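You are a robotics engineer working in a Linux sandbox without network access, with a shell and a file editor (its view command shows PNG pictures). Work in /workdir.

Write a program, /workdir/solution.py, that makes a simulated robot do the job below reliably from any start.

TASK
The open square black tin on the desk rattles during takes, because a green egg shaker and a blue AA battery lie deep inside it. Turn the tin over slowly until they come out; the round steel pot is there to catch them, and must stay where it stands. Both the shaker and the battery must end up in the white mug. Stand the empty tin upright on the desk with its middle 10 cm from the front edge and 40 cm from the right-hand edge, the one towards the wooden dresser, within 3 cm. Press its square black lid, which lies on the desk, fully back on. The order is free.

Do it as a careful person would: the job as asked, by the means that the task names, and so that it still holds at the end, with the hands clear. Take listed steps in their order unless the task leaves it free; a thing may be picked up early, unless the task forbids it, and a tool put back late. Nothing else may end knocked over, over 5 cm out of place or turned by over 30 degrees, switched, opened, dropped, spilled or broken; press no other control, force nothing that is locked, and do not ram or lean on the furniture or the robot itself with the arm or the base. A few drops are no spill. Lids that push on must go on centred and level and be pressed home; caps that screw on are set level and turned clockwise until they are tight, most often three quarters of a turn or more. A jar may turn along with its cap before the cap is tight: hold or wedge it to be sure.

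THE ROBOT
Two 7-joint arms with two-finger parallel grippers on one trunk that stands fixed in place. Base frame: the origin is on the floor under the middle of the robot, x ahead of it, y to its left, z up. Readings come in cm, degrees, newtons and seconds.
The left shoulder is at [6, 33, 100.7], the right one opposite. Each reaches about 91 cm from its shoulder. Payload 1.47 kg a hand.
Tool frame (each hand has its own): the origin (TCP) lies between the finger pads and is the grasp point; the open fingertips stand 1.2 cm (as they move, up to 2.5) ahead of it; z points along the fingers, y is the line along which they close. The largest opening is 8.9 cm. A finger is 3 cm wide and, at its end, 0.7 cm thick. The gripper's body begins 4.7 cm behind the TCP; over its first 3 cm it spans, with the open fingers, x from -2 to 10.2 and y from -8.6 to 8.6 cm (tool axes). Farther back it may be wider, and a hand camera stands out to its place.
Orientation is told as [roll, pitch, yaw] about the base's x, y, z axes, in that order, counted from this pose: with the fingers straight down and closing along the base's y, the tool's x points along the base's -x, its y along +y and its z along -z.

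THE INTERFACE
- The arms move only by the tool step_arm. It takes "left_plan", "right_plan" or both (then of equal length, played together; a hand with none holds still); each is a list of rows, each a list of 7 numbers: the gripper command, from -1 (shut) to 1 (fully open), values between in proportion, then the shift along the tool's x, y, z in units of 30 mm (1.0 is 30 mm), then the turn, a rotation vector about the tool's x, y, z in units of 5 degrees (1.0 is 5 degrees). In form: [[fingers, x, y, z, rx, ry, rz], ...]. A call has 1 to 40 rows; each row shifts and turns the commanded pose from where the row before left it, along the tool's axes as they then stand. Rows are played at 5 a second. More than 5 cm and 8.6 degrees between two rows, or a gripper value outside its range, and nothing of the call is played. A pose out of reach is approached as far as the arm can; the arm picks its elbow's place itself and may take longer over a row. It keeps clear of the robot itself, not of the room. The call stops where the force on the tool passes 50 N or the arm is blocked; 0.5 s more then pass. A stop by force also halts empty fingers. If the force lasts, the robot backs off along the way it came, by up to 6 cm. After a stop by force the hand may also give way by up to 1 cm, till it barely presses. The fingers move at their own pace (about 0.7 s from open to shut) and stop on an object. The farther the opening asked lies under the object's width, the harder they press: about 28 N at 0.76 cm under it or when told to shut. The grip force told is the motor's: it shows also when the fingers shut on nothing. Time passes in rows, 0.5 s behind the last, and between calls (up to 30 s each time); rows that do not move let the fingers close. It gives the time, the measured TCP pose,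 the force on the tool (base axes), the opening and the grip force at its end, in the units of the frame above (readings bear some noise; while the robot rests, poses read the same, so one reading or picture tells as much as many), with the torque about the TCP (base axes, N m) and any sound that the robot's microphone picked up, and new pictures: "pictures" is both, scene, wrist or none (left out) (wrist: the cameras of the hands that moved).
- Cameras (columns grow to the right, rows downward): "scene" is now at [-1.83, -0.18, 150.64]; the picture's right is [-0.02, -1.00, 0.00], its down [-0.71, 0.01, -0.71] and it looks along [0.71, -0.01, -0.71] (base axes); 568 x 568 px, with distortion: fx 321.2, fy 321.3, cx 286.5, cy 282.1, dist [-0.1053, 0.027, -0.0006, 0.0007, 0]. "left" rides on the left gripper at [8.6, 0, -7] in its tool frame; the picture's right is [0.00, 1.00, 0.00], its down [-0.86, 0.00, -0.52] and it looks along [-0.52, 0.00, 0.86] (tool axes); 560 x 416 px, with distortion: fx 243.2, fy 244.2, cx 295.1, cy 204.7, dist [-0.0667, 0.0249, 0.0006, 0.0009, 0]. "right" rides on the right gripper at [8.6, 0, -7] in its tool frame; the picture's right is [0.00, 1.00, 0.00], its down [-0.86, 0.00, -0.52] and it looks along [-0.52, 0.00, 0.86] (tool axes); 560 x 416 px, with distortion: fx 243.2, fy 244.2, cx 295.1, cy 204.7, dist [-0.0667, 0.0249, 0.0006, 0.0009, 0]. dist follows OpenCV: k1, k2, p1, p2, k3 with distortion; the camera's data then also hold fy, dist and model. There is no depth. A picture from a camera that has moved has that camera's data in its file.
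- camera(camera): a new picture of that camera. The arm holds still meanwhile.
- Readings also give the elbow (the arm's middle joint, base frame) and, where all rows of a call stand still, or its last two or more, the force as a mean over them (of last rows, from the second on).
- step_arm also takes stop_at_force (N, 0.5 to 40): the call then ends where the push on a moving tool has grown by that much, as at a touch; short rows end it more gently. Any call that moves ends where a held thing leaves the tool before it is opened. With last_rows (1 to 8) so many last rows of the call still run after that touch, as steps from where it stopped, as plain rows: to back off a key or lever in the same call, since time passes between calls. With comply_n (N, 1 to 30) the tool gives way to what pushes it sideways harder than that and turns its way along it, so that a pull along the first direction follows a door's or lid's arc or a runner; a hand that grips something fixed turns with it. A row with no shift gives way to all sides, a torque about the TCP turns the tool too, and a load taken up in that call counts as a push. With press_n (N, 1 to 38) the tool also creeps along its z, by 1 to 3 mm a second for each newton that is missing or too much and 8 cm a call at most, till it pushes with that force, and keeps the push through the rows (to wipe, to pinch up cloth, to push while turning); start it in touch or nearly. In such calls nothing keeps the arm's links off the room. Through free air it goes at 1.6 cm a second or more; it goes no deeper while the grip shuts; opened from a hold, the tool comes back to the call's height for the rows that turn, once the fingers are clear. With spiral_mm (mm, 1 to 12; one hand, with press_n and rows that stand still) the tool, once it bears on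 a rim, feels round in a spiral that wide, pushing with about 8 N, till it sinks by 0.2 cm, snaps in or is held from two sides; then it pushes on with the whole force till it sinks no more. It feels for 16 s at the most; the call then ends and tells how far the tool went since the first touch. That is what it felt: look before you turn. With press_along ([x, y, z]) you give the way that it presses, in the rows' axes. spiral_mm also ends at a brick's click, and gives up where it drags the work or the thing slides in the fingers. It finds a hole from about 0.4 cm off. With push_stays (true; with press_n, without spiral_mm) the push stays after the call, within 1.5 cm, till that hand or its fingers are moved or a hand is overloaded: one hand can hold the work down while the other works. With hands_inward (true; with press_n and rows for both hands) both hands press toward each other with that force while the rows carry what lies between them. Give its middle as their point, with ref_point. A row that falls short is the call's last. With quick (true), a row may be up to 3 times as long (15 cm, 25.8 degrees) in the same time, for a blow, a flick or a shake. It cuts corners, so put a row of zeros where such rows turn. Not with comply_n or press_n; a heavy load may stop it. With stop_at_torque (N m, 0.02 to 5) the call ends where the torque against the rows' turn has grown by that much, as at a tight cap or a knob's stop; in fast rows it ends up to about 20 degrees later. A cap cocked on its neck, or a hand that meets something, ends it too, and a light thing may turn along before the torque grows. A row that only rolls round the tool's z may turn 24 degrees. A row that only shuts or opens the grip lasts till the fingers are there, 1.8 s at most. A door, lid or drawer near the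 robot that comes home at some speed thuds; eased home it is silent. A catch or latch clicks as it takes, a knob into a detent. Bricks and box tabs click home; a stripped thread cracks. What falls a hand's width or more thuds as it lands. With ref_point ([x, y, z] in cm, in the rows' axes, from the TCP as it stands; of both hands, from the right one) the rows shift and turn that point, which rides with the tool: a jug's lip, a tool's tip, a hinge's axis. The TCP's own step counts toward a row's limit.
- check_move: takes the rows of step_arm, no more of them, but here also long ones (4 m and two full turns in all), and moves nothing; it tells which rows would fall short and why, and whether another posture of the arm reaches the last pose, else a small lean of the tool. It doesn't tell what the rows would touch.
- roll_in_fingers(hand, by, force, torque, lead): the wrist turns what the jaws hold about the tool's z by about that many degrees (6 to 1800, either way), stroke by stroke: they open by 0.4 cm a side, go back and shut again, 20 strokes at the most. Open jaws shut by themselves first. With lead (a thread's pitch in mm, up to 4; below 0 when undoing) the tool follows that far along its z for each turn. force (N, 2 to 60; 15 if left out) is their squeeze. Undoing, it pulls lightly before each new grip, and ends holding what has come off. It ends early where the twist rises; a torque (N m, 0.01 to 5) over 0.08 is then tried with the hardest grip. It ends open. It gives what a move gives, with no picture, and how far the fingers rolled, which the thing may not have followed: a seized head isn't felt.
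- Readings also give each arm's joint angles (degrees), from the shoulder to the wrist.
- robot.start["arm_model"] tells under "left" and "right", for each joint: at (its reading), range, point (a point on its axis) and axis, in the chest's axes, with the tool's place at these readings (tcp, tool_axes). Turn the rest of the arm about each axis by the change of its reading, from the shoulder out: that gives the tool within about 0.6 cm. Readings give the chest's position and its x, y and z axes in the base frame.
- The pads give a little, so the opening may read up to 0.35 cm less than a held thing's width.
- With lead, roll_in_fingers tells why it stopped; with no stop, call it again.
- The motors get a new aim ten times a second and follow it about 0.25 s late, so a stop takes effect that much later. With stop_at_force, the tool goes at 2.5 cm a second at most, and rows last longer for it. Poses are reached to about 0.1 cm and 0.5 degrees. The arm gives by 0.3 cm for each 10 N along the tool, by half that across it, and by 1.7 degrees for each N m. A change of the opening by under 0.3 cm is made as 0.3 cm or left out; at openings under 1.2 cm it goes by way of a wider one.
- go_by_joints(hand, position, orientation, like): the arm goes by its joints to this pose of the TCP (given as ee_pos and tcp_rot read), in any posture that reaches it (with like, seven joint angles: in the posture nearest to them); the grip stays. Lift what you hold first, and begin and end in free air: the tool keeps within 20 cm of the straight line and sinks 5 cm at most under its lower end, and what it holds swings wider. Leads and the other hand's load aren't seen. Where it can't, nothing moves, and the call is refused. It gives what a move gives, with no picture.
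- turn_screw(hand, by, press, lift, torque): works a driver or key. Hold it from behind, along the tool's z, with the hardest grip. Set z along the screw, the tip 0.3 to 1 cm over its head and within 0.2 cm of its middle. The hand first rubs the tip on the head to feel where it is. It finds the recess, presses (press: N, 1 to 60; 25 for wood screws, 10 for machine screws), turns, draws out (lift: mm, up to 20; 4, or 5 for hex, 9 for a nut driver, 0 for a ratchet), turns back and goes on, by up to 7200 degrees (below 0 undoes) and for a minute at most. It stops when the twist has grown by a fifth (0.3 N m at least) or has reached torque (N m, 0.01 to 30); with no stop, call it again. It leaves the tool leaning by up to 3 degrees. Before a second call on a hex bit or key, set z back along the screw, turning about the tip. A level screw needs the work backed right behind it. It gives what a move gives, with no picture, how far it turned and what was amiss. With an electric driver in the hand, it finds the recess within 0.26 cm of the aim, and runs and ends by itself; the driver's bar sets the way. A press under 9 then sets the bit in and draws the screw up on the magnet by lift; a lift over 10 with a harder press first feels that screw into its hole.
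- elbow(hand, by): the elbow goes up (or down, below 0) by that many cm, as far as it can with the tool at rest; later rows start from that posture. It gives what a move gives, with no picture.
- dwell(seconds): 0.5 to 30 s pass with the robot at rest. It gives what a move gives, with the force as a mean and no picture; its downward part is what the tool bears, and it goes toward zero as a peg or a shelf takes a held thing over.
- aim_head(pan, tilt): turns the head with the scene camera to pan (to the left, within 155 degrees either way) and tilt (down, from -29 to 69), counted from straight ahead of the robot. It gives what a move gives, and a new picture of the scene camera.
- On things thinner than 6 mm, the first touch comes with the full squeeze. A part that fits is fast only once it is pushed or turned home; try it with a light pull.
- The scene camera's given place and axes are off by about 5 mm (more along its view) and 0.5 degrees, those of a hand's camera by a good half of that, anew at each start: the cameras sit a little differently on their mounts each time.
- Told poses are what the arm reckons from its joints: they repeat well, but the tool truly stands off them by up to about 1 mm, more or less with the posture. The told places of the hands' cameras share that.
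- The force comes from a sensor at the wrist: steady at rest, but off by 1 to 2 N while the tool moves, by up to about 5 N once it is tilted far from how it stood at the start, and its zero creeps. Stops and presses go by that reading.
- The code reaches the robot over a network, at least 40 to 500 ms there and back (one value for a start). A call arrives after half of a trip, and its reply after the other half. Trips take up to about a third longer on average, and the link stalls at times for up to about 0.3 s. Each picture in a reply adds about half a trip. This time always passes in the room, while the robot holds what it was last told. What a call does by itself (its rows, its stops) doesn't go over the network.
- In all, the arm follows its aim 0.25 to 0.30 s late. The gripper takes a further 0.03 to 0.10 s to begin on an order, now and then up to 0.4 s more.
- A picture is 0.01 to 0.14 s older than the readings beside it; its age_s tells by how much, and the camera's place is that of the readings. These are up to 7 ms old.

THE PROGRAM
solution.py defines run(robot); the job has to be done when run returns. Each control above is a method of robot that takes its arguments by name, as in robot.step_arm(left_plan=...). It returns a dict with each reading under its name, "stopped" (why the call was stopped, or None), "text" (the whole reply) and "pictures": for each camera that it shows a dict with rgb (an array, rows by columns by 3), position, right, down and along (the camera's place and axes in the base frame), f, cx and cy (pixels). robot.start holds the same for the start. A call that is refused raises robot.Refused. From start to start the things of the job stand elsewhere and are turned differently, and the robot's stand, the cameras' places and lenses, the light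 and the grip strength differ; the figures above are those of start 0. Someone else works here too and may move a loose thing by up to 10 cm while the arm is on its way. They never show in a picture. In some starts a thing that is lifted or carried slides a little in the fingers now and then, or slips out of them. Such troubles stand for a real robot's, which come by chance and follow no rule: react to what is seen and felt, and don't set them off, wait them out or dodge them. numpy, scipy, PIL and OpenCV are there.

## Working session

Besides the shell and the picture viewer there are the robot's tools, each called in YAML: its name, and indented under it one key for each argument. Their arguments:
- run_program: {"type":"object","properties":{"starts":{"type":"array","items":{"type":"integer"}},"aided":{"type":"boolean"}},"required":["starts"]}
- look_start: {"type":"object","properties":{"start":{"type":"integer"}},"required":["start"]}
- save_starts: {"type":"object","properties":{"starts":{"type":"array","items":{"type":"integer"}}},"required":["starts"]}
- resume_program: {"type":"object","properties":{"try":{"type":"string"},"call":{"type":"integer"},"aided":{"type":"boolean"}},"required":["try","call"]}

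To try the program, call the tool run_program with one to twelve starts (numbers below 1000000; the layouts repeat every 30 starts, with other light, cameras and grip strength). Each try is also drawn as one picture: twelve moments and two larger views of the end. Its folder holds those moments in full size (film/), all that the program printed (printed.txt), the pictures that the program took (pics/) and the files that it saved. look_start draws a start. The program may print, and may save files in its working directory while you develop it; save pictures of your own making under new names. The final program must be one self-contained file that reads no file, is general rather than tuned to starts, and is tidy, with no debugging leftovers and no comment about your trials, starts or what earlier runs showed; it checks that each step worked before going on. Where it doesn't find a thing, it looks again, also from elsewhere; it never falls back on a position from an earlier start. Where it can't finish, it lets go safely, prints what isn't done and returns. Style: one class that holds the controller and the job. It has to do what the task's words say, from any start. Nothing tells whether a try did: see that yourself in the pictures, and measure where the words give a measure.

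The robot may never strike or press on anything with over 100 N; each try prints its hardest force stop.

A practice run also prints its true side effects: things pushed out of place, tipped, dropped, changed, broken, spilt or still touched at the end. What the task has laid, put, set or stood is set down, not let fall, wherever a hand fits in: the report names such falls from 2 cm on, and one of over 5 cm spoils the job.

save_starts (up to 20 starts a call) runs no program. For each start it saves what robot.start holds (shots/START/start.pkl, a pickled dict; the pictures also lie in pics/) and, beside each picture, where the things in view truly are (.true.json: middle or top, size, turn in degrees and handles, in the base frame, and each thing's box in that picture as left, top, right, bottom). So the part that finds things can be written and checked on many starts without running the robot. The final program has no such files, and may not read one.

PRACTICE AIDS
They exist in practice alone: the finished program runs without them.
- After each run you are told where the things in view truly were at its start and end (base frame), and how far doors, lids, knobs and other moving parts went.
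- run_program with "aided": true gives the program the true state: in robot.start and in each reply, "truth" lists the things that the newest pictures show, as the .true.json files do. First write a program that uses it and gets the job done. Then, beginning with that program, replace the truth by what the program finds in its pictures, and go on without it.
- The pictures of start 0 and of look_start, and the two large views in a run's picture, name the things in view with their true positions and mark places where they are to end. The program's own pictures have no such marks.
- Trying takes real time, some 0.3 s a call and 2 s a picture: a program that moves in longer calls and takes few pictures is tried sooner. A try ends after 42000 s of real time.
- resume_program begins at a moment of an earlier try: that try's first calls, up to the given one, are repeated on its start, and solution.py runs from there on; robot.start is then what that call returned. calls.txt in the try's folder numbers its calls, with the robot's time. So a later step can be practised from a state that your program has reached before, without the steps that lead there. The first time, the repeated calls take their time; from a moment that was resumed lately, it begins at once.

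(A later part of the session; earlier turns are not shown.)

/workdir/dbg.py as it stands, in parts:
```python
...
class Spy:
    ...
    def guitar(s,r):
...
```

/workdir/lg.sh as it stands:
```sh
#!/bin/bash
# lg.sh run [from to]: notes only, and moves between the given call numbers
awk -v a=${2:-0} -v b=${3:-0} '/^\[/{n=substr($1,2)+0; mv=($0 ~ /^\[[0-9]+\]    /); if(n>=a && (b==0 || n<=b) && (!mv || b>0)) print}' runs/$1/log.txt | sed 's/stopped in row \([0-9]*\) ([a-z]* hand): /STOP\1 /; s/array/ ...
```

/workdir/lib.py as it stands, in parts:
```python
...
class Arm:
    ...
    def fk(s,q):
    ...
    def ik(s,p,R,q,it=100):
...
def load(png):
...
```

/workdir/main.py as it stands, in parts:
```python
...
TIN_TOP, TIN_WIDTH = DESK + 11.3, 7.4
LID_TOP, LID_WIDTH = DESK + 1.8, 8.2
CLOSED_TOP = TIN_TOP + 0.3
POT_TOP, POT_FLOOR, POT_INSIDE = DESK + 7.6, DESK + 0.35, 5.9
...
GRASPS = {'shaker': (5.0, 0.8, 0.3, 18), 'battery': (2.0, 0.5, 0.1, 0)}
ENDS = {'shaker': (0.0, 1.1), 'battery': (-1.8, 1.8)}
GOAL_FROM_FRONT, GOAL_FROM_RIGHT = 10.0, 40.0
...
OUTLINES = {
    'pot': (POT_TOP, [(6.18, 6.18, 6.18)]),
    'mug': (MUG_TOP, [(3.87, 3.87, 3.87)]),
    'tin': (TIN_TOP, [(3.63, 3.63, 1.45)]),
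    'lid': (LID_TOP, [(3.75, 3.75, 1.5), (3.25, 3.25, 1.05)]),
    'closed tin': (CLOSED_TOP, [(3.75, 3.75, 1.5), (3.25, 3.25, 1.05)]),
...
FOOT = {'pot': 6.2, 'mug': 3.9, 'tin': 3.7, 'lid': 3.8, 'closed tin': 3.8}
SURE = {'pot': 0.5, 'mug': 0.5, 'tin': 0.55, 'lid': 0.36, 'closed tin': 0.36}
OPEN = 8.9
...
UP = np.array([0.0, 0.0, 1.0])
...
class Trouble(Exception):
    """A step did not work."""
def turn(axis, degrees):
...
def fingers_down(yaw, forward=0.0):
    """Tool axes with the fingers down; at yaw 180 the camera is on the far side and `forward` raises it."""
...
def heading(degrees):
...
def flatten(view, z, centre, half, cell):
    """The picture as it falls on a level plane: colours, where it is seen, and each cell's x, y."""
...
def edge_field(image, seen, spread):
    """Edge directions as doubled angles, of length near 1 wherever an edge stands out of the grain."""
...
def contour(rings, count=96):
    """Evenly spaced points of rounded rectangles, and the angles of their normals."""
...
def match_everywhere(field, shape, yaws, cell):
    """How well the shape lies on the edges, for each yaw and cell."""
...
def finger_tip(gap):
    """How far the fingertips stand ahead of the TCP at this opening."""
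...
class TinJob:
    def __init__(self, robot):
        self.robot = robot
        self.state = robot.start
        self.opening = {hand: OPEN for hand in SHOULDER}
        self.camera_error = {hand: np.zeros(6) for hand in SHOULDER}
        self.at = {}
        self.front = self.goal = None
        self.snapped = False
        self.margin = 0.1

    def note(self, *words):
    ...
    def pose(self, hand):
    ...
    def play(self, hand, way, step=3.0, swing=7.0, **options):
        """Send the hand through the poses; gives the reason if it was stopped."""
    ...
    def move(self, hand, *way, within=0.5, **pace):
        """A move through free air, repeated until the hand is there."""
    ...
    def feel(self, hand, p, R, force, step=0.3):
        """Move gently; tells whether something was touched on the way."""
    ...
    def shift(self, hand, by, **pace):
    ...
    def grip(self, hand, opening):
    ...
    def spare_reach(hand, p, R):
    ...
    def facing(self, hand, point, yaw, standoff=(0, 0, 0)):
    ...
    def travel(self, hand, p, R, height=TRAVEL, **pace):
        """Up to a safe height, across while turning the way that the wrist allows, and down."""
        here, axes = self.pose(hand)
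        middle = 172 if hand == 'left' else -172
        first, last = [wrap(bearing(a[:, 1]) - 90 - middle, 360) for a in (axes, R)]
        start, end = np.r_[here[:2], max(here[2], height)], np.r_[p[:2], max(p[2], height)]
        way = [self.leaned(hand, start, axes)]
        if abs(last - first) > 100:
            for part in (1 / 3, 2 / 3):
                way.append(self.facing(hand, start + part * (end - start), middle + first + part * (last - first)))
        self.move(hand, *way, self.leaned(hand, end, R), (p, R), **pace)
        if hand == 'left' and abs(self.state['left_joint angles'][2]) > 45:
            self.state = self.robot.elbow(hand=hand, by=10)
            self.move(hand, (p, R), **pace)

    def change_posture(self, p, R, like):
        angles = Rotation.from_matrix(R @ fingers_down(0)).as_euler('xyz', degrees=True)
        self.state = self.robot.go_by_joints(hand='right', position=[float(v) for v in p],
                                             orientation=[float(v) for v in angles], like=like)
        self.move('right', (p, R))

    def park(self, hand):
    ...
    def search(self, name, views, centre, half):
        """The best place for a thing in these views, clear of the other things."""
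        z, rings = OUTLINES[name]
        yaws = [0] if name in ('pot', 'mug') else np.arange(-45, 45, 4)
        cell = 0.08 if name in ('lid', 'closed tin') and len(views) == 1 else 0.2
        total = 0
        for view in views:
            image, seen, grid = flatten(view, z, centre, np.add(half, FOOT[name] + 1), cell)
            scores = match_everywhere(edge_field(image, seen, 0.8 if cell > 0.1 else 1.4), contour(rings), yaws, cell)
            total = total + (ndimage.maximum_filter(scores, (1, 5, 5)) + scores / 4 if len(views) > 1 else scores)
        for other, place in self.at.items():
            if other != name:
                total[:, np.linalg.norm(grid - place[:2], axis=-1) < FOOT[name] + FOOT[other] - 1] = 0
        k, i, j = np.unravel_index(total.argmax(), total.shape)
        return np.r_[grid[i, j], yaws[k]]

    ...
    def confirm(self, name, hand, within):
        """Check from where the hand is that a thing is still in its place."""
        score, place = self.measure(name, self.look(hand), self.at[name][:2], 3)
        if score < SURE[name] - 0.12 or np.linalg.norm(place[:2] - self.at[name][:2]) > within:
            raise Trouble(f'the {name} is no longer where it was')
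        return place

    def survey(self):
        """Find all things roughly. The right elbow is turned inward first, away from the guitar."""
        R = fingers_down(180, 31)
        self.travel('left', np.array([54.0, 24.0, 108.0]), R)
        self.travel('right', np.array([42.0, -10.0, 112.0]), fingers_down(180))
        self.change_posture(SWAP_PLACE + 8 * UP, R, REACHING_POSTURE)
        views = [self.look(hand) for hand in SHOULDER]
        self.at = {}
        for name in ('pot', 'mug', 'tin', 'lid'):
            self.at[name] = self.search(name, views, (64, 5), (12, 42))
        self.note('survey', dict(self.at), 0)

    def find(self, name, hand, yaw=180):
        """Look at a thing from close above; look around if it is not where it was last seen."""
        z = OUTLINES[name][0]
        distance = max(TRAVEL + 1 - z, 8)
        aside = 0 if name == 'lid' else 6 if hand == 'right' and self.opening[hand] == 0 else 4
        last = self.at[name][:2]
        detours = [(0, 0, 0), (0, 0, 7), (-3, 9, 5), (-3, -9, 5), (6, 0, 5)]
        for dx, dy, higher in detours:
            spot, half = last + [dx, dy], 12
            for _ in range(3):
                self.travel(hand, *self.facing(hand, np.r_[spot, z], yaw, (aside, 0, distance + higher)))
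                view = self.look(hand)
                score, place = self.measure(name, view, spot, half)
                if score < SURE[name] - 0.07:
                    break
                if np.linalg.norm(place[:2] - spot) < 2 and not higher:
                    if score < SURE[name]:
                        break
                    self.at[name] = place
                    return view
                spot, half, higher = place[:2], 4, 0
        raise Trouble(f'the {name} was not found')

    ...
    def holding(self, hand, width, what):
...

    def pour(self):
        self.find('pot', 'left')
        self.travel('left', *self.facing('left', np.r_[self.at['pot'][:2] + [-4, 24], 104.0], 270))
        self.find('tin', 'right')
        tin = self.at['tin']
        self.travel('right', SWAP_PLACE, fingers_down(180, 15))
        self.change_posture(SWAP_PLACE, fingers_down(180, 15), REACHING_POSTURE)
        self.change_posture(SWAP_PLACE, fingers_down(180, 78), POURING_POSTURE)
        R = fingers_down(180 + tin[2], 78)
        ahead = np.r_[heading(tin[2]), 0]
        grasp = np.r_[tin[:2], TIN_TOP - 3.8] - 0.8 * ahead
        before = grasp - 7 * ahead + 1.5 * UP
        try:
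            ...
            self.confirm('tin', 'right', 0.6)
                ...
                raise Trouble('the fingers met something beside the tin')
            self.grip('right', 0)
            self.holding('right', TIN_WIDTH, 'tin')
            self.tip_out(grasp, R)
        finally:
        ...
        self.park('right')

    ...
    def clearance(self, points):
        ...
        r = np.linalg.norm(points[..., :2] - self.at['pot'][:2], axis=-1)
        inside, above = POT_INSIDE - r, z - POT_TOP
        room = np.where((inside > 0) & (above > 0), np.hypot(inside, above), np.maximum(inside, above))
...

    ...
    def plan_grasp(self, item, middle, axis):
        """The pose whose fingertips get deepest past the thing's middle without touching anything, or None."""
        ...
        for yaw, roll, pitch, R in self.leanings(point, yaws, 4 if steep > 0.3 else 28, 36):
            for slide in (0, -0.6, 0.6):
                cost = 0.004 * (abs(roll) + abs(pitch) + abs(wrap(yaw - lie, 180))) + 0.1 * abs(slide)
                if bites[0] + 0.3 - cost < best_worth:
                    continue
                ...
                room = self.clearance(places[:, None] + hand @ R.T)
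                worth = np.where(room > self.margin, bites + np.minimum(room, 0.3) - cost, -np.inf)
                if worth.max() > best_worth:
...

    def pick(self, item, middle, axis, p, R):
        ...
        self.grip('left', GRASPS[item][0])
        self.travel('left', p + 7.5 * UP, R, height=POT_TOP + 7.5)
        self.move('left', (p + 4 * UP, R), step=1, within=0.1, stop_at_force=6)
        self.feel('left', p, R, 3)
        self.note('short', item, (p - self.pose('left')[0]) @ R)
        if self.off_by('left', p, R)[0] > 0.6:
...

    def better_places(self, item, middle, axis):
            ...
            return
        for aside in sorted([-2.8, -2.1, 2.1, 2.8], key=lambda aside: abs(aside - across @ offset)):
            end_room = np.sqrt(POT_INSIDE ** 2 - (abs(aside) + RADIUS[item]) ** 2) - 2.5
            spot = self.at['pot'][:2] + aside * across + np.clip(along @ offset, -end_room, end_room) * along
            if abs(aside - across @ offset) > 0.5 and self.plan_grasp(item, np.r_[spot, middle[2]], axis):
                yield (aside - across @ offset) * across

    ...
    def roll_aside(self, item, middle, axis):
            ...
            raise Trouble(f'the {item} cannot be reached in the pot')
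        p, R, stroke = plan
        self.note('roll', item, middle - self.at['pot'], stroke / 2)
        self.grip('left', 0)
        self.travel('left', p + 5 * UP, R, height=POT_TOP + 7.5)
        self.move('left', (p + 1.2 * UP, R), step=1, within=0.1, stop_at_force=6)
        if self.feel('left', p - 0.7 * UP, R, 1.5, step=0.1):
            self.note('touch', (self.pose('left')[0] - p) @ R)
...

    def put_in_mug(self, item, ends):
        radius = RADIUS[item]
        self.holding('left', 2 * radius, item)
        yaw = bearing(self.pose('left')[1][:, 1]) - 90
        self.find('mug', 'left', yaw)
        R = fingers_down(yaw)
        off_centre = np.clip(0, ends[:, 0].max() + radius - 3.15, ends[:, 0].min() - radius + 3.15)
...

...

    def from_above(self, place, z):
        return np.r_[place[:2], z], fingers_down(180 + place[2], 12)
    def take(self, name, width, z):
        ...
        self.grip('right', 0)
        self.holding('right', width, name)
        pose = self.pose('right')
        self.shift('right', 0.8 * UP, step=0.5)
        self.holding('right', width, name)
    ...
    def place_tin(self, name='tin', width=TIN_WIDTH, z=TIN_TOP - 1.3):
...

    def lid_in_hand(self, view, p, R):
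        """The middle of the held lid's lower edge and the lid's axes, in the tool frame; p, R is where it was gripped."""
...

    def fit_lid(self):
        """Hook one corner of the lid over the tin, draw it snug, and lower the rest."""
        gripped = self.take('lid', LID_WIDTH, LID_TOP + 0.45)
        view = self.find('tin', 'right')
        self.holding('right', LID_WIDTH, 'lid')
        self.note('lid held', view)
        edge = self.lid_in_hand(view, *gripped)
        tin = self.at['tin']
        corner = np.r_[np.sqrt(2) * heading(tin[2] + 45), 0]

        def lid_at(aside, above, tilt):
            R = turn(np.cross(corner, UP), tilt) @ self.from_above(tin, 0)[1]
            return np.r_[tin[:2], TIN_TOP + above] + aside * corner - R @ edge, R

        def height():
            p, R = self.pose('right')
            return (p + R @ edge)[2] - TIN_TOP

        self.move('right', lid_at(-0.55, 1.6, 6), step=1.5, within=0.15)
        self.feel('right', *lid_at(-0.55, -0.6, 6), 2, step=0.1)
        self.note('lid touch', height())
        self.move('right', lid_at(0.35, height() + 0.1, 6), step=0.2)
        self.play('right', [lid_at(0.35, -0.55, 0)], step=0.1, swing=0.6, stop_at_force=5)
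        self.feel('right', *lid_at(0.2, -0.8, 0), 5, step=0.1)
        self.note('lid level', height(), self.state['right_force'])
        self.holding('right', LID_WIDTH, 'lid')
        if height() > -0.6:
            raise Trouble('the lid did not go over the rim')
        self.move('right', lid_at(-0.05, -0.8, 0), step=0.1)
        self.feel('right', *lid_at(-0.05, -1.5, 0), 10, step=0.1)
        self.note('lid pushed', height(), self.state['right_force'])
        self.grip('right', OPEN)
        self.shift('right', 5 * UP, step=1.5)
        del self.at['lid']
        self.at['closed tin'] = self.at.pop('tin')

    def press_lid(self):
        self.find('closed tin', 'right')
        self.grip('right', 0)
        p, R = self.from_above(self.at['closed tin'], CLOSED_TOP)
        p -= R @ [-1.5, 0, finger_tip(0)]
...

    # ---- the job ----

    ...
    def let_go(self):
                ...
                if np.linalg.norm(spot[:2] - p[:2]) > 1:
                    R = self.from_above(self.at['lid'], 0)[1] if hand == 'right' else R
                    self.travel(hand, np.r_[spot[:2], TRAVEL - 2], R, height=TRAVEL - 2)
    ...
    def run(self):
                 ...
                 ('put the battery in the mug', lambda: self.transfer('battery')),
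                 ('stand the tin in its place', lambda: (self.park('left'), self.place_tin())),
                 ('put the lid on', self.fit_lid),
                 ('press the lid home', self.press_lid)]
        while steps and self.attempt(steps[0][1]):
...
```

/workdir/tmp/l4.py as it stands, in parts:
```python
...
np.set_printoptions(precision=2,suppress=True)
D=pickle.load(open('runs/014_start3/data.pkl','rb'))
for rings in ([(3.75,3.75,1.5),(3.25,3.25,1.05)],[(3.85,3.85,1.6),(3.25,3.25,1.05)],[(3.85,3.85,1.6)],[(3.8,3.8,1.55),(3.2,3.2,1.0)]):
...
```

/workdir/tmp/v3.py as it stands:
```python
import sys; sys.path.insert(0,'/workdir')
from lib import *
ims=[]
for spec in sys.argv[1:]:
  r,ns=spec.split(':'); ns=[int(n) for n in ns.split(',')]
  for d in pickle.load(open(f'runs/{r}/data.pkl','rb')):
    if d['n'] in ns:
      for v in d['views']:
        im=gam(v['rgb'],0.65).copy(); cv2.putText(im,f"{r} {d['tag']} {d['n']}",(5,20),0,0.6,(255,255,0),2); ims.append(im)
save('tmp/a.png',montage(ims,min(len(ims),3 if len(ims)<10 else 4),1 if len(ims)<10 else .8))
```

```bash
cd /workdir && W=125 ./lg.sh 018_start12 50 | grep "plan\|short\|roll\|lifted\|TROUB\|item" | grep -v "None" | cut -c1-110; W=135 ./lg.sh 018_start10 105 125 | cut -c1-120; python tmp/v3.py 018_start6:298,300,302,304,306,308 018_start10:109,111
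```

```text
[61] item shaker (([-0.32, -0.34, 0. ]), 71) true [ -1.9 -0.8 158. ] 78.5 83 pot err [-0.09 0.01]
[61] plan shaker [-2.13 -1.15 78.5 ] (([ 6., 6., 53.]), 0.3, 0.6)
[65] short shaker [0.01 0.02 0.07]
[67] lifted shaker 4.28
[85] item battery (([-0.08, -0.06, -0.04]), -174) true [ 1.4 4.2 -79. ] 78.9 90 pot err [-0.1 0.01]
[85] plan battery [ 1.42 4.13 78.86] (([ 0., -6., 71.]), 1.5, -0.6)
[88] TROUBLE the left hand was stopped: STOP4 the force on the tool changed by as much as was asked; the comma
[100] item battery (([-0.11, 0.04, -0.05]), 6) true [ 1.4 4.2 -65. ] 78.9 90 pot err [-0.1 0.1]
[100] plan battery [ 1.39 4.14 78.85] (([-0., -6., 71.]), 1.5, -0.6)
[103] TROUBLE the left hand was stopped: STOP4 the force on the tool changed by as much as was asked; the comm
[117] item battery (([-0.11, 0.02, -0.05]), -111) true [ 1.4 4.2 -100. ] 78.9 90 pot err [-0.1 0.08]
[117] plan battery [ 1.4 4.13 78.85] (([-0., -6., 71.]), 1.5, -0.6)
[122] TROUBLE the left hand was stopped: STOP4 the force on the tool changed by as much as was asked; the comm
[134] item battery (([-0.08, -0.01, -0.04]), -174) true [ 1.4 4.2 -65. ] 78.9 90 pot err [-0.1 0.07]
[134] plan battery [ 1.42 4.11 78.86] (([ 0., -6., 71.]), 1.5, -0.6)
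[140] short battery [-0.02 0.07 -0.03]
[142] lifted battery 1.4
[105] step l [69.13 32.18 91.7 ] [ 0. 0. 38.] g 8.88 F [-0.5 -0.7 0.1] q [ -5 35 9 77 -5 68 -138] el [ 27 34 122] 
[106] step l [ 46.01 39.95 104.06] [ -0. -0. 180.] g 8.88 F [-0.4 -0.4 -0.1] q [ -7 -14 -2 119 -1 75 -9] el [ 4 33 130] 
[107] step r [67.6 -7.17 95.05] [ -1. 3. -180.] g 8.88 F [0.3 0.1 0. ] q [ 32 41 -16 63 11 74 18] el [ 26 -22 120] 
[108] see tin 0.77 err [ 0.05 -0.07 0.25]
[109] MOVED tea tin [72.1, -7.0, 81.6] -90.0 -> [74.7, 0.1, 81.6] -92.0 0 seen 108
[109] step r [71.22 -7.11 92.16] [ -0. 12. -180.] g 8.88 F [0.2 0.1 0.3] q [ 34 42 -17 70 8 59 18] el [ 26 -21 119] 
[110] see tin 0.44 err [ 0.01 -1.48 1.83]
[110] TROUBLE the tin is no longer where it was
[111] MOVED tea tin [74.8, 0.2, 81.6] -92.0 -> [75.1, 1.1, 81.6] -92.0 0 seen 110
[111] step l [ 46.02 39.95 104.06] [ -0. -0. 180.] g 8.88 F [-0.4 -0.6 0. ] q [ -7 -14 -2 119 -1 75 -9] el [ 4 33 130] 
[112] step l [ 46.02 39.95 104.06] [ -0. -0. 180.] g 8.88 F [-0.5 -0.7 0. ] q [ -7 -14 -2 119 -1 75 -9] el [ 4 33 130] 
[113] step l [ 46.03 40.02 104.04] [ 0. 0. 180.] g 8.88 F [-0.3 -0.7 -0.1] q [ -7 -14 -2 120 0 74 -10] el [ 4 33 130] 
[114] step r [71.19 -7.12 93.81] [ -0. 12. -180.] g 8.88 F [ 0.4 0.1 -0.3] q [ 34 41 -17 68 8 61 18] el [ 26 -22 120] 
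[115] step r [71.18 -7.09 93.77] [ -0. 12. -180.] g 8.88 F [ 0.3 0.1 -0.3] q [ 34 41 -17 68 8 61 18] el [ 26 -21 119] 
[116] step r [ 46.01 -15.1 104.01] [ 0. 0. -180.] g 8.88 F [ 0.5 0.4 -0.2] q [ 44 -8 -18 114 -3 74 26] el [ 8 -34 130] 
[117] step l [ 46.03 40.01 104.04] [ 0. 0. -180.] g 8.88 F [-0.4 -0.8 0. ] q [ -7 -14 -2 120 0 74 -9] el [ 4 33 130] 
[118] step r [67.78 -7.18 95.11] [ -2. 3. 180.] g 8.88 F [0.3 0.1 0.3] q [ 34 42 -19 63 13 75 16] el [ 26 -22 119] 
[119] see tin 0.79 err [ 0.03 -0.15 0.92]
[120] step r [69.71 0.27 94.34] [ -5. 11. 180.] g 8.88 F [ 0.4 -0.1 -0.2] q [ 38 45 -18 60 13 64 22] el [ 26 -19 118] 
[121] see tin 0.83 err [ 0.02 0. -0.52]
[122] step r [74.12 1.09 92.93] [ -2. 14. 177.] g 8.88 F [0. 0.1 0.5] q [ 32 68 -18 21 11 78 28] el [ 32 -19 107] 
[123] step r [74. 1.03 92.64] [ -1. 14. 177.] g 8.88 F [-0.1 0.5 0.2] q [ 32 68 -18 21 12 78 28] el [ 32 -19 107] 
[124] step r [73.95 0.94 92.43] [ -1. 14. 177.] g 8.88 F [ 0.1 0.3 -0.3] q [ 32 69 -18 21 12 79 28] el [ 32 -19 107] 
[125] see tin 0.75 err [-0.02 -0.03 -0.11]
```

```bash
cd /workdir && W=175 ./lg.sh 018_start12 86 88; W=105 ./lg.sh 018_start12 101 103;  W=105 ./lg.sh 018_start12 135 141; python tmp/v3.py 018_start12:85 018_start6:6 018_start11:6
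```

```text
[86] step l [61.6 9.35 91.3 ] [ 0. 20. -180.] g 2.01 F [ 0.9 0.6 -0.7] q [ 17 18 9 110 -19 36 39] el [ 19 28 127] 
[87] step l [67. 15.48 88.33] [-0. -6. 71.] g 2.01 F [ 0.4 -0.5 -0.6] q [ 0 39 25 79 -24 66 -79] el [ 28 31 120] 
[88] step l [66.99 15.53 85.77] [-0. -6. 71.] g 2.01 F [ 0.2 -0.4 -1.1] q [ 0 40 24 81 -24 63 -78] el [ 29 31 120] STOP4 the force on the tool changed by as much as was asked;
[88] TROUBLE the left hand was stopped: STOP4 the force on the tool changed by as much as was asked; the commanded pose now lies on the row's line, as far along as the tool go
[101] step l [61.59 9.4 91.32] [ -0. 20. -180.] g 2.05 F [ 0.7 0.4 -0.7] q [ -2 20 30 109 -30 39 46] el [
[102] step l [67.05 15.62 88.38] [ 0. -6. 71.] g 2.05 F [ 0.3 -0.7 -0.5] q [-12 45 44 78 -38 72 -72] el [
[103] step l [66.99 15.71 85.76] [ 0. -6. 71.] g 2.05 F [ 0.3 -1. -1.2] q [-11 46 43 80 -38 69 -71] el [ 
[103] TROUBLE the left hand was stopped: STOP4 the force on the tool changed by as much as was asked; the
[135] step l [61.57 9.8 91.29] [ 0. 20. 180.] g 1.95 F [ 0.8 0.3 -0.5] q [ -8 20 35 110 -32 38 47] el [ 2
[136] step l [66.94 15.77 88.44] [ 0. -6. 71.] g 1.95 F [ 0.4 -0.8 -0.3] q [-15 47 50 78 -42 73 -70] el [
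[137] elbo l [66.96 15.78 88.43] [ 0. -6. 71.] g 1.95 F [ 0.2 -0.9 -0.2] q [ 3 38 20 80 -20 66 -81] el [ 
[138] step l [67. 15.82 88.29] [ 0. -6. 71.] g 1.95 F [ 0.3 -0.7 -0.3] q [ 3 38 20 80 -20 66 -81] el [ 28
[139] step l [67.03 15.76 84.89] [ 0. -6. 71.] g 1.95 F [ 0.1 -0.8 -0.3] q [ 3 40 20 82 -21 61 -80] el [ 
[140] step l [67.04 15.78 80.81] [ 0. -6. 71.] g 1.95 F [ 0.2 -0.7 -0.3] q [ 4 44 18 83 -23 57 -78] el [ 
[140] short battery [-0.02 0.07 -0.03]
[141] step l [67.06 15.78 80.85] [ 0. -6. 71.] g 1.4 F [ 0.2 -0.6 -0.4] q [ 4 44 18 83 -23 57 -78] el [ 3
```

View /workdir/tmp/a.png

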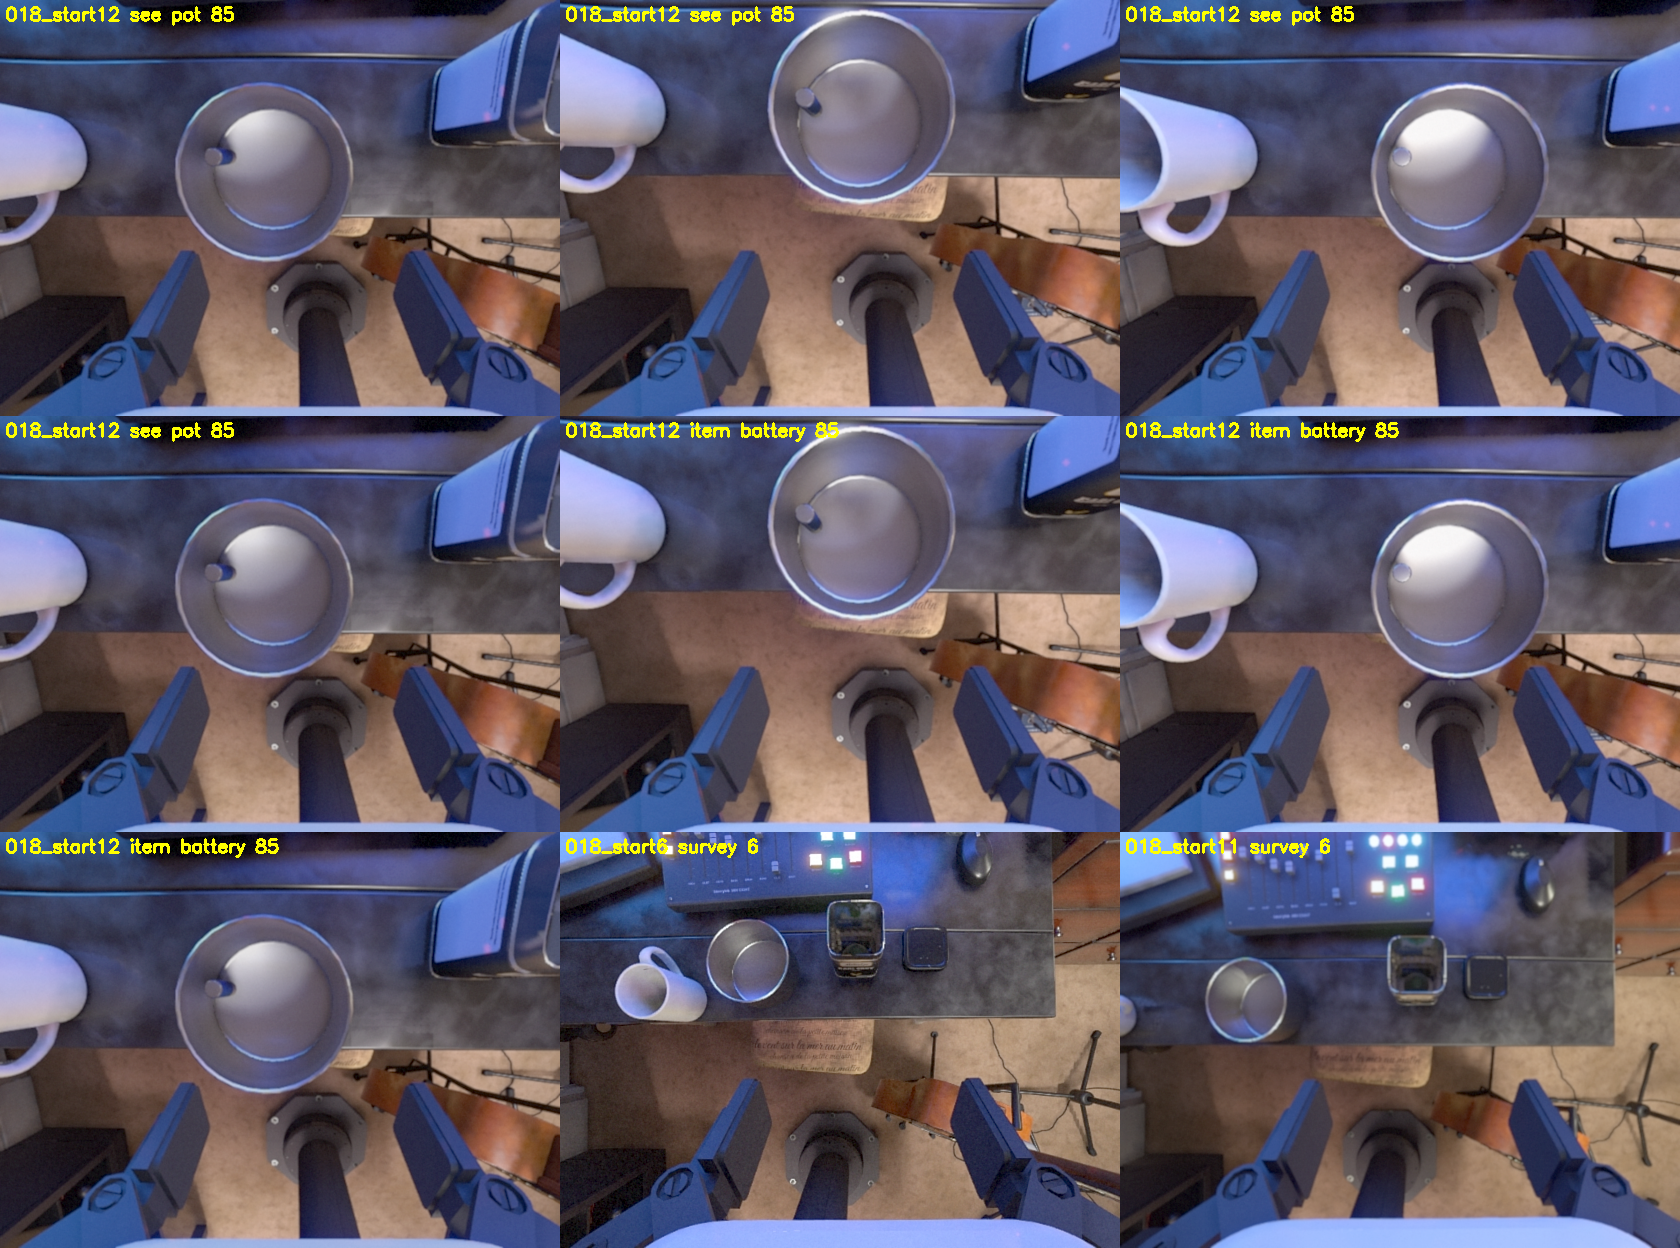

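```bash
cd /workdir && cat > tmp/l5.py <<'E'
import sys,glob,time; sys.path.insert(0,'/workdir')
from lib import *
import main as M
from scipy import ndimage
np.set_printoptions(precision=2,suppress=True,linewidth=200)
for r in sorted(glob.glob('runs/018*')):
    D=pickle.load(open(r+'/data.pkl','rb')); c=np.array([d for d in D if 'lid' in d['truth']][0]['truth']['lid']['centre'][:2])
    at=[d for d in D if len(d['at'])==4][0]['at']
    out=[]
    for v in ([d for d in D if d['tag']=='survey'][-1]['views'][0],[d for d in D if d['tag']=='desk'][0]['views'][0]):
      for cell,rings in((0.08,M.OUTLINES['lid'][1]),(0.12,M.OUTLINES['lid'][1]),(0.12,[(3.9,3.9,1.6)])):
        im,seen,g=M.flatten(v,77.8,(68,-15),(15,25),cell); sc=M.match_everywhere(M.edge_field(im,seen,1.4),M.contour(rings),np.arange(-44,45,4),cell).max(0)
        for o in('tin','pot'): sc[np.linalg.norm(g-at[o][:2],axis=-1)<M.FOOT[o]+2.8]=0
        d=np.linalg.norm(g-c,axis=-1); out.append((round(float(sc[d<1].max()),2),round(float(sc[d>1.5].max()),2)))
    print(r[-8:],out)
E
python tmp/l5.py; cat > tmp/g2.py <<'E'
import sys; sys.path.insert(0,'/workdir')
from lib import *
import main as M
np.set_printoptions(precision=0,suppress=True,linewidth=200)
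s=pickle.load(open('shots/5/start.pkl','rb')); a=Arm(s['arm_model']['right'])
def gd(q,tin):
    g=np.r_[np.add(tin,[-24.1,-28.3]),112.4]+[-2.2,-5.2,0]+np.outer(np.linspace(-2.5,1,8),[1,-.45,4])
    t,R,P,A=a.fk(q); b=P[4]+A[4]*((P[3]-P[4])@A[4]); c=[P[1],P[3],b,P[4],P[6],t]
    pts=np.concatenate([np.linspace(u,v,20) for u,v in zip(c,c[1:])]); return np.linalg.norm(pts[:,None]-g,axis=-1).min(),P[3]
for tin in((62,-7),(72,-7),(62,-12),(72,-17)):
  for d in((1,-12),(1,-22),(-7,-19)):
    o=[]
    for q0 in([25,40,-20,85,15,45,0],[50,45,-50,85,35,55,0],[60,55,-70,85,45,65,0]):
        q,e=a.ik(np.r_[np.add(tin,d),78.3],M.fingers_down(180,12),q0); g,el=gd(q,tin); o.append(f'{g:.0f} j3={q[2]:.0f} el{el}')
    print(tin,d,o)
E
python tmp/g2.py
```

```text
_start10 [(0.6, 0.44), (0.56, 0.43), (0.59, 0.46), (0.49, 0.42), (0.45, 0.45), (0.4, 0.52)]
_start11 [(0.62, 0.35), (0.59, 0.34), (0.59, 0.35), (0.53, 0.46), (0.47, 0.5), (0.43, 0.54)]
_start12 [(0.53, 0.33), (0.5, 0.36), (0.53, 0.44), (0.48, 0.35), (0.44, 0.37), (0.34, 0.45)]
8_start5 [(0.62, 0.33), (0.57, 0.33), (0.54, 0.37), (0.55, 0.41), (0.49, 0.46), (0.43, 0.5)]
8_start6 [(0.55, 0.34), (0.53, 0.33), (0.56, 0.35), (0.48, 0.34), (0.43, 0.4), (0.35, 0.48)]
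(62, -7) (1, -12) ['21 j3=-20 el[ 23. -23. 123.]', '25 j3=-44 el[ 21. -17. 120.]', '26 j3=-59 el[ 20. -12. 117.]']
(62, -7) (1, -22) ['14 j3=-19 el[ 24. -27. 124.]', '19 j3=-43 el[ 23. -21. 122.]', '22 j3=-58 el[ 23. -16. 118.]']
(62, -7) (-7, -19) ['15 j3=-22 el[ 19. -27. 127.]', '18 j3=-48 el[ 18. -21. 125.]', '20 j3=-64 el[ 16. -15. 122.]']
(72, -7) (1, -12) ['20 j3=-18 el[ 29. -23. 117.]', '24 j3=-41 el[ 28. -18. 114.]', '26 j3=-54 el[ 27. -15. 112.]']
(72, -7) (1, -22) ['14 j3=-18 el[ 30. -27. 118.]', '18 j3=-40 el[ 29. -21. 115.]', '20 j3=-54 el[ 29. -18. 113.]']
(72, -7) (-7, -19) ['15 j3=-19 el[ 25. -26. 123.]', '18 j3=-43 el[ 24. -19. 120.]', '20 j3=-57 el[ 23. -15. 117.]']
(62, -12) (1, -12) ['22 j3=-20 el[ 24. -25. 123.]', '27 j3=-44 el[ 22. -19. 121.]', '29 j3=-58 el[ 21. -14. 118.]']
(62, -12) (1, -22) ['16 j3=-19 el[ 24. -29. 124.]', '21 j3=-43 el[ 24. -22. 122.]', '23 j3=-58 el[ 24. -18. 119.]']
(62, -12) (-7, -19) ['16 j3=-21 el[ 19. -29. 127.]', '20 j3=-47 el[ 19. -23. 126.]', '21 j3=-64 el[ 18. -16. 122.]']
(72, -17) (1, -12) ['24 j3=-18 el[ 30. -27. 118.]', '27 j3=-40 el[ 29. -21. 115.]', '29 j3=-54 el[ 29. -18. 113.]']
(72, -17) (1, -22) ['17 j3=-17 el[ 30. -31. 118.]', '21 j3=-40 el[ 31. -25. 115.]', '22 j3=-53 el[ 31. -22. 113.]']
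(72, -17) (-7, -19) ['18 j3=-18 el[ 26. -30. 123.]', '20 j3=-42 el[ 26. -23. 121.]', '21 j3=-56 el[ 26. -19. 118.]']
```

```bash
cd /workdir && cp main.py tmp/main_v2.py && cat > tmp/ed.py <<'E'
s=open('/workdir/main.py').read()
def rep(a,b,n=1):
    global s
    assert s.count(a)==n,(s.count(a),a)
    s=s.replace(a,b)
def between(a,b,new):
    global s
    i=s.index(a); j=s.index(b,i); s=s[:i]+new+s[j:]
def done(): open('/workdir/main.py','w').write(s)
E
python - <<'E'
exec(open('tmp/ed.py').read())
between("        if hand == 'left' and abs(self.state['left_joint angles']","    def change_posture",'''        # The left elbow is kept high, and the right one inward, away from the guitar.
        _, extension, swivel, *_ = self.state[hand + '_joint angles']
        if abs(swivel) > 45 if hand == 'left' else extension > 25 and -32 < swivel < -8:
            self.state = self.robot.elbow(hand=hand, by=10 if hand == 'left' else -2.5)
            self.move(hand, (p, R), **pace)

''')
rep('''        """Find all things roughly. The right elbow is turned inward first, away from the guitar."""
''','''        """Find all things roughly."""
''')
rep("""        for name in ('pot', 'mug', 'tin', 'lid'):
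            self.at[name] = self.search(name, views, (64, 5), (12, 42))
""","""        for name in ('pot', 'mug', 'tin'):
            self.at[name] = self.search(name, views, (64, 5), (12, 42))
        self.at['lid'] = self.search('lid', views[1:], self.at['tin'][:2], (12, 25))
""")
rep("cell = 0.08 if name in ('lid', 'closed tin') and len(views) == 1 else 0.2","cell = 0.08 if name in ('lid', 'closed tin') else 0.2")
between("        last = self.at[name][:2]\n","                self.travel(hand, *self.facing(hand, np.r_[spot, z]",'''        last = self.at[name][:2]
        along_desk = (-20, -6, 8) if hand == 'right' else (42, 28, 14, 0)
        outlooks = [last, last, last + [-3, 7], last + [5, -5]] + [np.array([64.0, y]) for y in along_desk]
        for k, spot in enumerate(outlooks):
            half, higher = 12, 6 if k else 0
            for _ in range(3):
''')
rep("""        return place

    def survey""","""        return place

    def survey""")
rep("""        if score < SURE[name] - 0.12 or np.linalg.norm(place[:2] - self.at[name][:2]) > within:
            raise Trouble(f'the {name} is no longer where it was')
        return place
""","""        if score < SURE[name] - 0.1 or np.linalg.norm(place[:2] - self.at[name][:2]) > within:
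            raise Trouble(f'the {name} is no longer where it was')
        return place
""")
rep("""    def pour(self):
        self.find('pot', 'left')
        self.travel('left', *self.facing('left', np.r_[self.at['pot'][:2] + [-4, 24], 104.0], 270))
        self.find('tin', 'right')
""","""    def close_on(self, width, what):
        if abs(self.grip('right', 0) - width) > 0.45:
            self.grip('right', OPEN)
            raise Trouble(f'the fingers did not close on the {what}')

    def pour(self):
        self.find('pot', 'left')
        self.travel('left', *self.facing('left', np.r_[self.at['pot'][:2] + [-4, 24], 104.0], 270))
        self.find('tin', 'right')
        if abs(self.at['tin'][2]) > 12 or self.at['pot'][1] - self.at['tin'][1] < 13.5:
            self.stand('tin', self.free_spot(15.5, 9))
""")
rep("""            self.grip('right', 0)
            self.holding('right', TIN_WIDTH, 'tin')
            self.tip_out""","""            self.close_on(TIN_WIDTH, 'tin')
            self.tip_out""")
rep("inside, above = POT_INSIDE - r, z - POT_TOP","inside, above = POT_INSIDE - 0.05 - r, z - POT_TOP")
rep("for slide in (0, -0.6, 0.6):","for slide in (0, -0.5, 0.5, -1, 1):")
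rep("if bites[0] + 0.3 - cost < best_worth:","if bites[0] + 0.45 - cost < best_worth:")
rep("bites + np.minimum(room, 0.3) - cost","bites + 1.5 * np.minimum(room, 0.3) - cost")
rep("self.margin = 0.1\n","self.margin = 0.05\n        self.last_roll = np.zeros(2)\n")
rep("""        self.travel('left', p + 7.5 * UP, R, height=POT_TOP + 7.5)
        self.move('left', (p + 4 * UP, R), step=1, within=0.1, stop_at_force=6)
        self.feel('left', p, R, 3)
""","""        self.travel('left', p + 7.5 * UP, R, height=POT_TOP + 7.5, within=0.15)
        if not self.feel('left', p + 2.5 * UP, R, 4, step=0.5):
            self.feel('left', p, R, 3)
""")
rep("""        for aside in sorted([-2.8, -2.1, 2.1, 2.8], key=lambda aside: abs(aside - across @ offset)):
""","""        now, onward = across @ offset, across @ self.last_roll
        for aside in sorted([-2.8, -2.1, 2.1, 2.8], key=lambda aside: ((aside - now) * onward < 0, abs(aside - now))):
""")
rep("""            if abs(aside - across @ offset) > 0.5 and self.plan_grasp(item, np.r_[spot, middle[2]], axis):
                yield (aside - across @ offset) * across""","""            if abs(aside - now) > 0.5 and self.plan_grasp(item, np.r_[spot, middle[2]], axis):
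                yield (aside - now) * across""")
rep("""        p, R, stroke = plan
""","""        p, R, stroke = plan
        self.last_roll = stroke[:2] * (item == 'battery')
""")
rep("""        self.move('left', (p + 1.2 * UP, R), step=1, within=0.1, stop_at_force=6)
        if self.feel('left', p - 0.7 * UP, R, 1.5, step=0.1):""","""        blocked = self.feel('left', p + 1.2 * UP, R, 4, step=0.5)
        if not blocked and self.feel('left', p - 0.7 * UP, R, 1.5, step=0.1):""")
rep("""        self.holding('left', 2 * radius, item)
        self.shift('left', 0.15 * UP)
""","""        self.holding('left', 2 * radius, item)
        self.confirm('mug', 'left', 0.9)
        self.shift('left', 0.15 * UP)
""")
between("    def from_above(","    def lid_in_hand",'''    def from_above(self, place, z, onward=None):
        """The right hand over a square thing, leaning enough to reach it and, with it, an onward point."""
        points = [np.r_[place[:2], z + 6]] + ([] if onward is None else [onward])
        for lean in range(12, 44, 4):
            R = fingers_down(180 + place[2], lean)
            if min(self.spare_reach('right', point, R) for point in points) > 2:
                break
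        return np.r_[place[:2], z], R

    def take(self, name, onward):
        """Grip a square thing from above and lift it clear of the desk; gives the pose of the grip."""
        width, z = SQUARE_GRIPS[name]
        self.find(name, 'right')
        p, R = self.from_above(self.at[name], z, onward)
        self.travel('right', p + [-1, 0, 6], R)
        self.at[name] = self.confirm(name, 'right', 0.8)
        p, R = self.from_above(self.at[name], z, onward)
        self.move('right', (p + 3.5 * UP, R), within=0.12)
        if self.feel('right', p, R, 3, step=0.5):
            raise Trouble(f'the fingers met the {name}')
        self.close_on(width, name)
        p = self.pose('right')[0]
        self.move('right', (p + 0.8 * UP, R), step=0.5)
        self.holding('right', width, name)
        return p, R

    def free_spot(self, from_pot, from_lid):
        """The spot along the desk that is nearest to the tin's goal and this far from the pot and the lid."""
        for along in sorted(np.arange(-22, 6, 0.5), key=abs):
            y = self.goal[1] + along
            if self.at['pot'][1] - y > from_pot and abs(self.at['lid'][1] - y) > from_lid:
                return np.array([self.goal[0], y])
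        raise Trouble('there is no room for the tin')

    def stand(self, name, spot):
        """Carry the open or closed tin to a spot, just above the desk or above the lid, and set it down square."""
        p, R = self.take(name, np.r_[spot, TIN_TOP + 5])
        end, square = np.r_[spot, SQUARE_GRIPS[name][1]], turn('z', -self.at[name][2]) @ R
        way = np.linspace(p[:2], spot, 20)
        over_lid = 'lid' in self.at and np.abs(way - self.at['lid'][:2]).max(1).min() < 8.5
        lift = (2.5 if over_lid else 0.8) * UP
        self.move('right', (p + lift, R), (end + lift, square), step=1, swing=4, within=0.15)
        self.holding('right', SQUARE_GRIPS[name][0], name)
        self.feel('right', end - 0.5 * UP, square, 3, step=0.1)
        self.note('tin down', self.pose('right')[0] - end)
        self.at[name] = np.r_[spot, 0]
        self.grip('right', OPEN)
        self.shift('right', 5 * UP, step=1.5)
        self.find(name, 'right')
        if np.linalg.norm(self.at[name][:2] - spot) > 1:
            raise Trouble('the tin does not stand where it was set')

''')
between("    def fit_lid(","    # ---- the job",'''    def fit_lid(self):
        """Hook one corner of the lid over the tin, draw it snug, and lower the rest."""
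        self.park('left')
        self.find('tin', 'right')
        self.find('lid', 'right')
        spot = self.free_spot(10.8, 13)
        if np.linalg.norm(self.at['tin'][:2] - spot) > 1:
            self.stand('tin', spot)
        p, R = self.take('lid', np.r_[spot, TIN_TOP + 5])
        view = self.find('tin', 'right')
        self.holding('right', LID_WIDTH, 'lid')
        self.note('lid held', view)
        edge, tin = self.lid_in_hand(view, p, R), self.at['tin']
        if np.linalg.norm(tin[:2] - spot) > 2:
            raise Trouble('the tin is no longer where it was')
        level = turn('z', tin[2] - self.at['lid'][2]) @ R
        corner = np.r_[np.sqrt(2) * heading(tin[2] + 45), 0]

        def lid_at(aside, above, tilt):
            axes = turn(np.cross(corner, UP), tilt) @ level
            return np.r_[tin[:2], TIN_TOP + above] + aside * corner - axes @ edge, axes

        def height():
            here, axes = self.pose('right')
            return (here + axes @ edge)[2] - TIN_TOP

        self.move('right', lid_at(-0.55, 2, 6), step=1.5, within=0.15)
        if not self.feel('right', *lid_at(-0.55, -0.7, 6), 2, step=0.1):
            raise Trouble('the lid did not meet the tin')
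        self.note('lid touch', height())
        self.move('right', lid_at(0.35, height() + 0.1, 6), step=0.2)
        self.play('right', [lid_at(0.35, -0.55, 0)], step=0.1, swing=0.6, stop_at_force=5)
        self.feel('right', *lid_at(0.2, -0.8, 0), 5, step=0.1)
        self.note('lid level', height(), self.state['right_force'])
        if height() > -0.6:
            raise Trouble('the lid did not go over the rim')
        self.move('right', lid_at(-0.05, -0.8, 0), step=0.1)
        if not self.feel('right', *lid_at(-0.05, -2, 0), 8, step=0.1):
            raise Trouble('the lid did not meet the tin')
        self.note('lid pushed', height(), self.state['right_force'])
        self.grip('right', OPEN)
        self.shift('right', 5 * UP, step=1.5)
        del self.at['lid']
        self.at['closed tin'] = self.at.pop('tin')

    def press_lid(self):
        """Press the middle of the lid with the shut fingertips until it snaps, and feel how high it sits."""
        self.find('closed tin', 'right')
        self.grip('right', 0)
        p, R = self.from_above(self.at['closed tin'], CLOSED_TOP)
        p -= R @ [-1.5, 0, finger_tip(0)]
        self.move('right', (p + 2 * UP, R), within=0.15)
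        self.confirm('closed tin', 'right', 1)
        for force in (25, 40, 40):
            self.feel('right', p - 2.5 * UP, R, force, step=0.1)
            self.note('press', force, self.snapped, self.pose('right')[0] - p, self.state['right_force'])
            if self.snapped:
                break
        self.move('right', (p + UP, R), step=0.5)
        self.feel('right', p - UP, R, 3, step=0.1)
        proud = self.pose('right')[0][2] - p[2]
        self.note('pressed', self.pose('right')[0] - p, self.state['right_force'])
        self.move('right', (p + 5 * UP, R))
        self.grip('right', OPEN)
        if abs(proud) > (0.5 if self.snapped else 0.15):
            raise Trouble('the lid is not home')

    def settle_tin(self):
        self.find('closed tin', 'right')
        if np.linalg.norm(self.at['closed tin'][:2] - self.goal) > 1.2:
            self.stand('closed tin', self.goal)

''')
rep("""                 ('stand the tin in its place', lambda: (self.park('left'), self.place_tin())),
                 ('put the lid on', self.fit_lid),
                 ('press the lid home', self.press_lid)]""","""                 ('put the lid on the tin', self.fit_lid),
                 ('press the lid home', self.press_lid),
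                 ('stand the tin in its place', self.settle_tin)]""")
rep("R = self.from_above(self.at['lid'], 0)[1] if hand == 'right' else R","R = self.gripped if hand == 'right' else R")
rep("        self.holding('right', width, name)\n        return p, R\n","        self.holding('right', width, name)\n        return p, R\n")
rep("        self.close_on(width, name)\n","        self.close_on(width, name)\n        self.gripped = R\n")
rep("self.front = self.goal = None","self.front = self.goal = self.gripped = None")
rep("ENDS = {","SQUARE_GRIPS = {'tin': (TIN_WIDTH, TIN_TOP - 1.3), 'lid': (LID_WIDTH, LID_TOP + 0.45),\n                'closed tin': (LID_WIDTH, CLOSED_TOP - 0.4)}\nENDS = {")
rep("tries=4","tries=5")
done()
E
python mk.py
```

```text
(no output)
```

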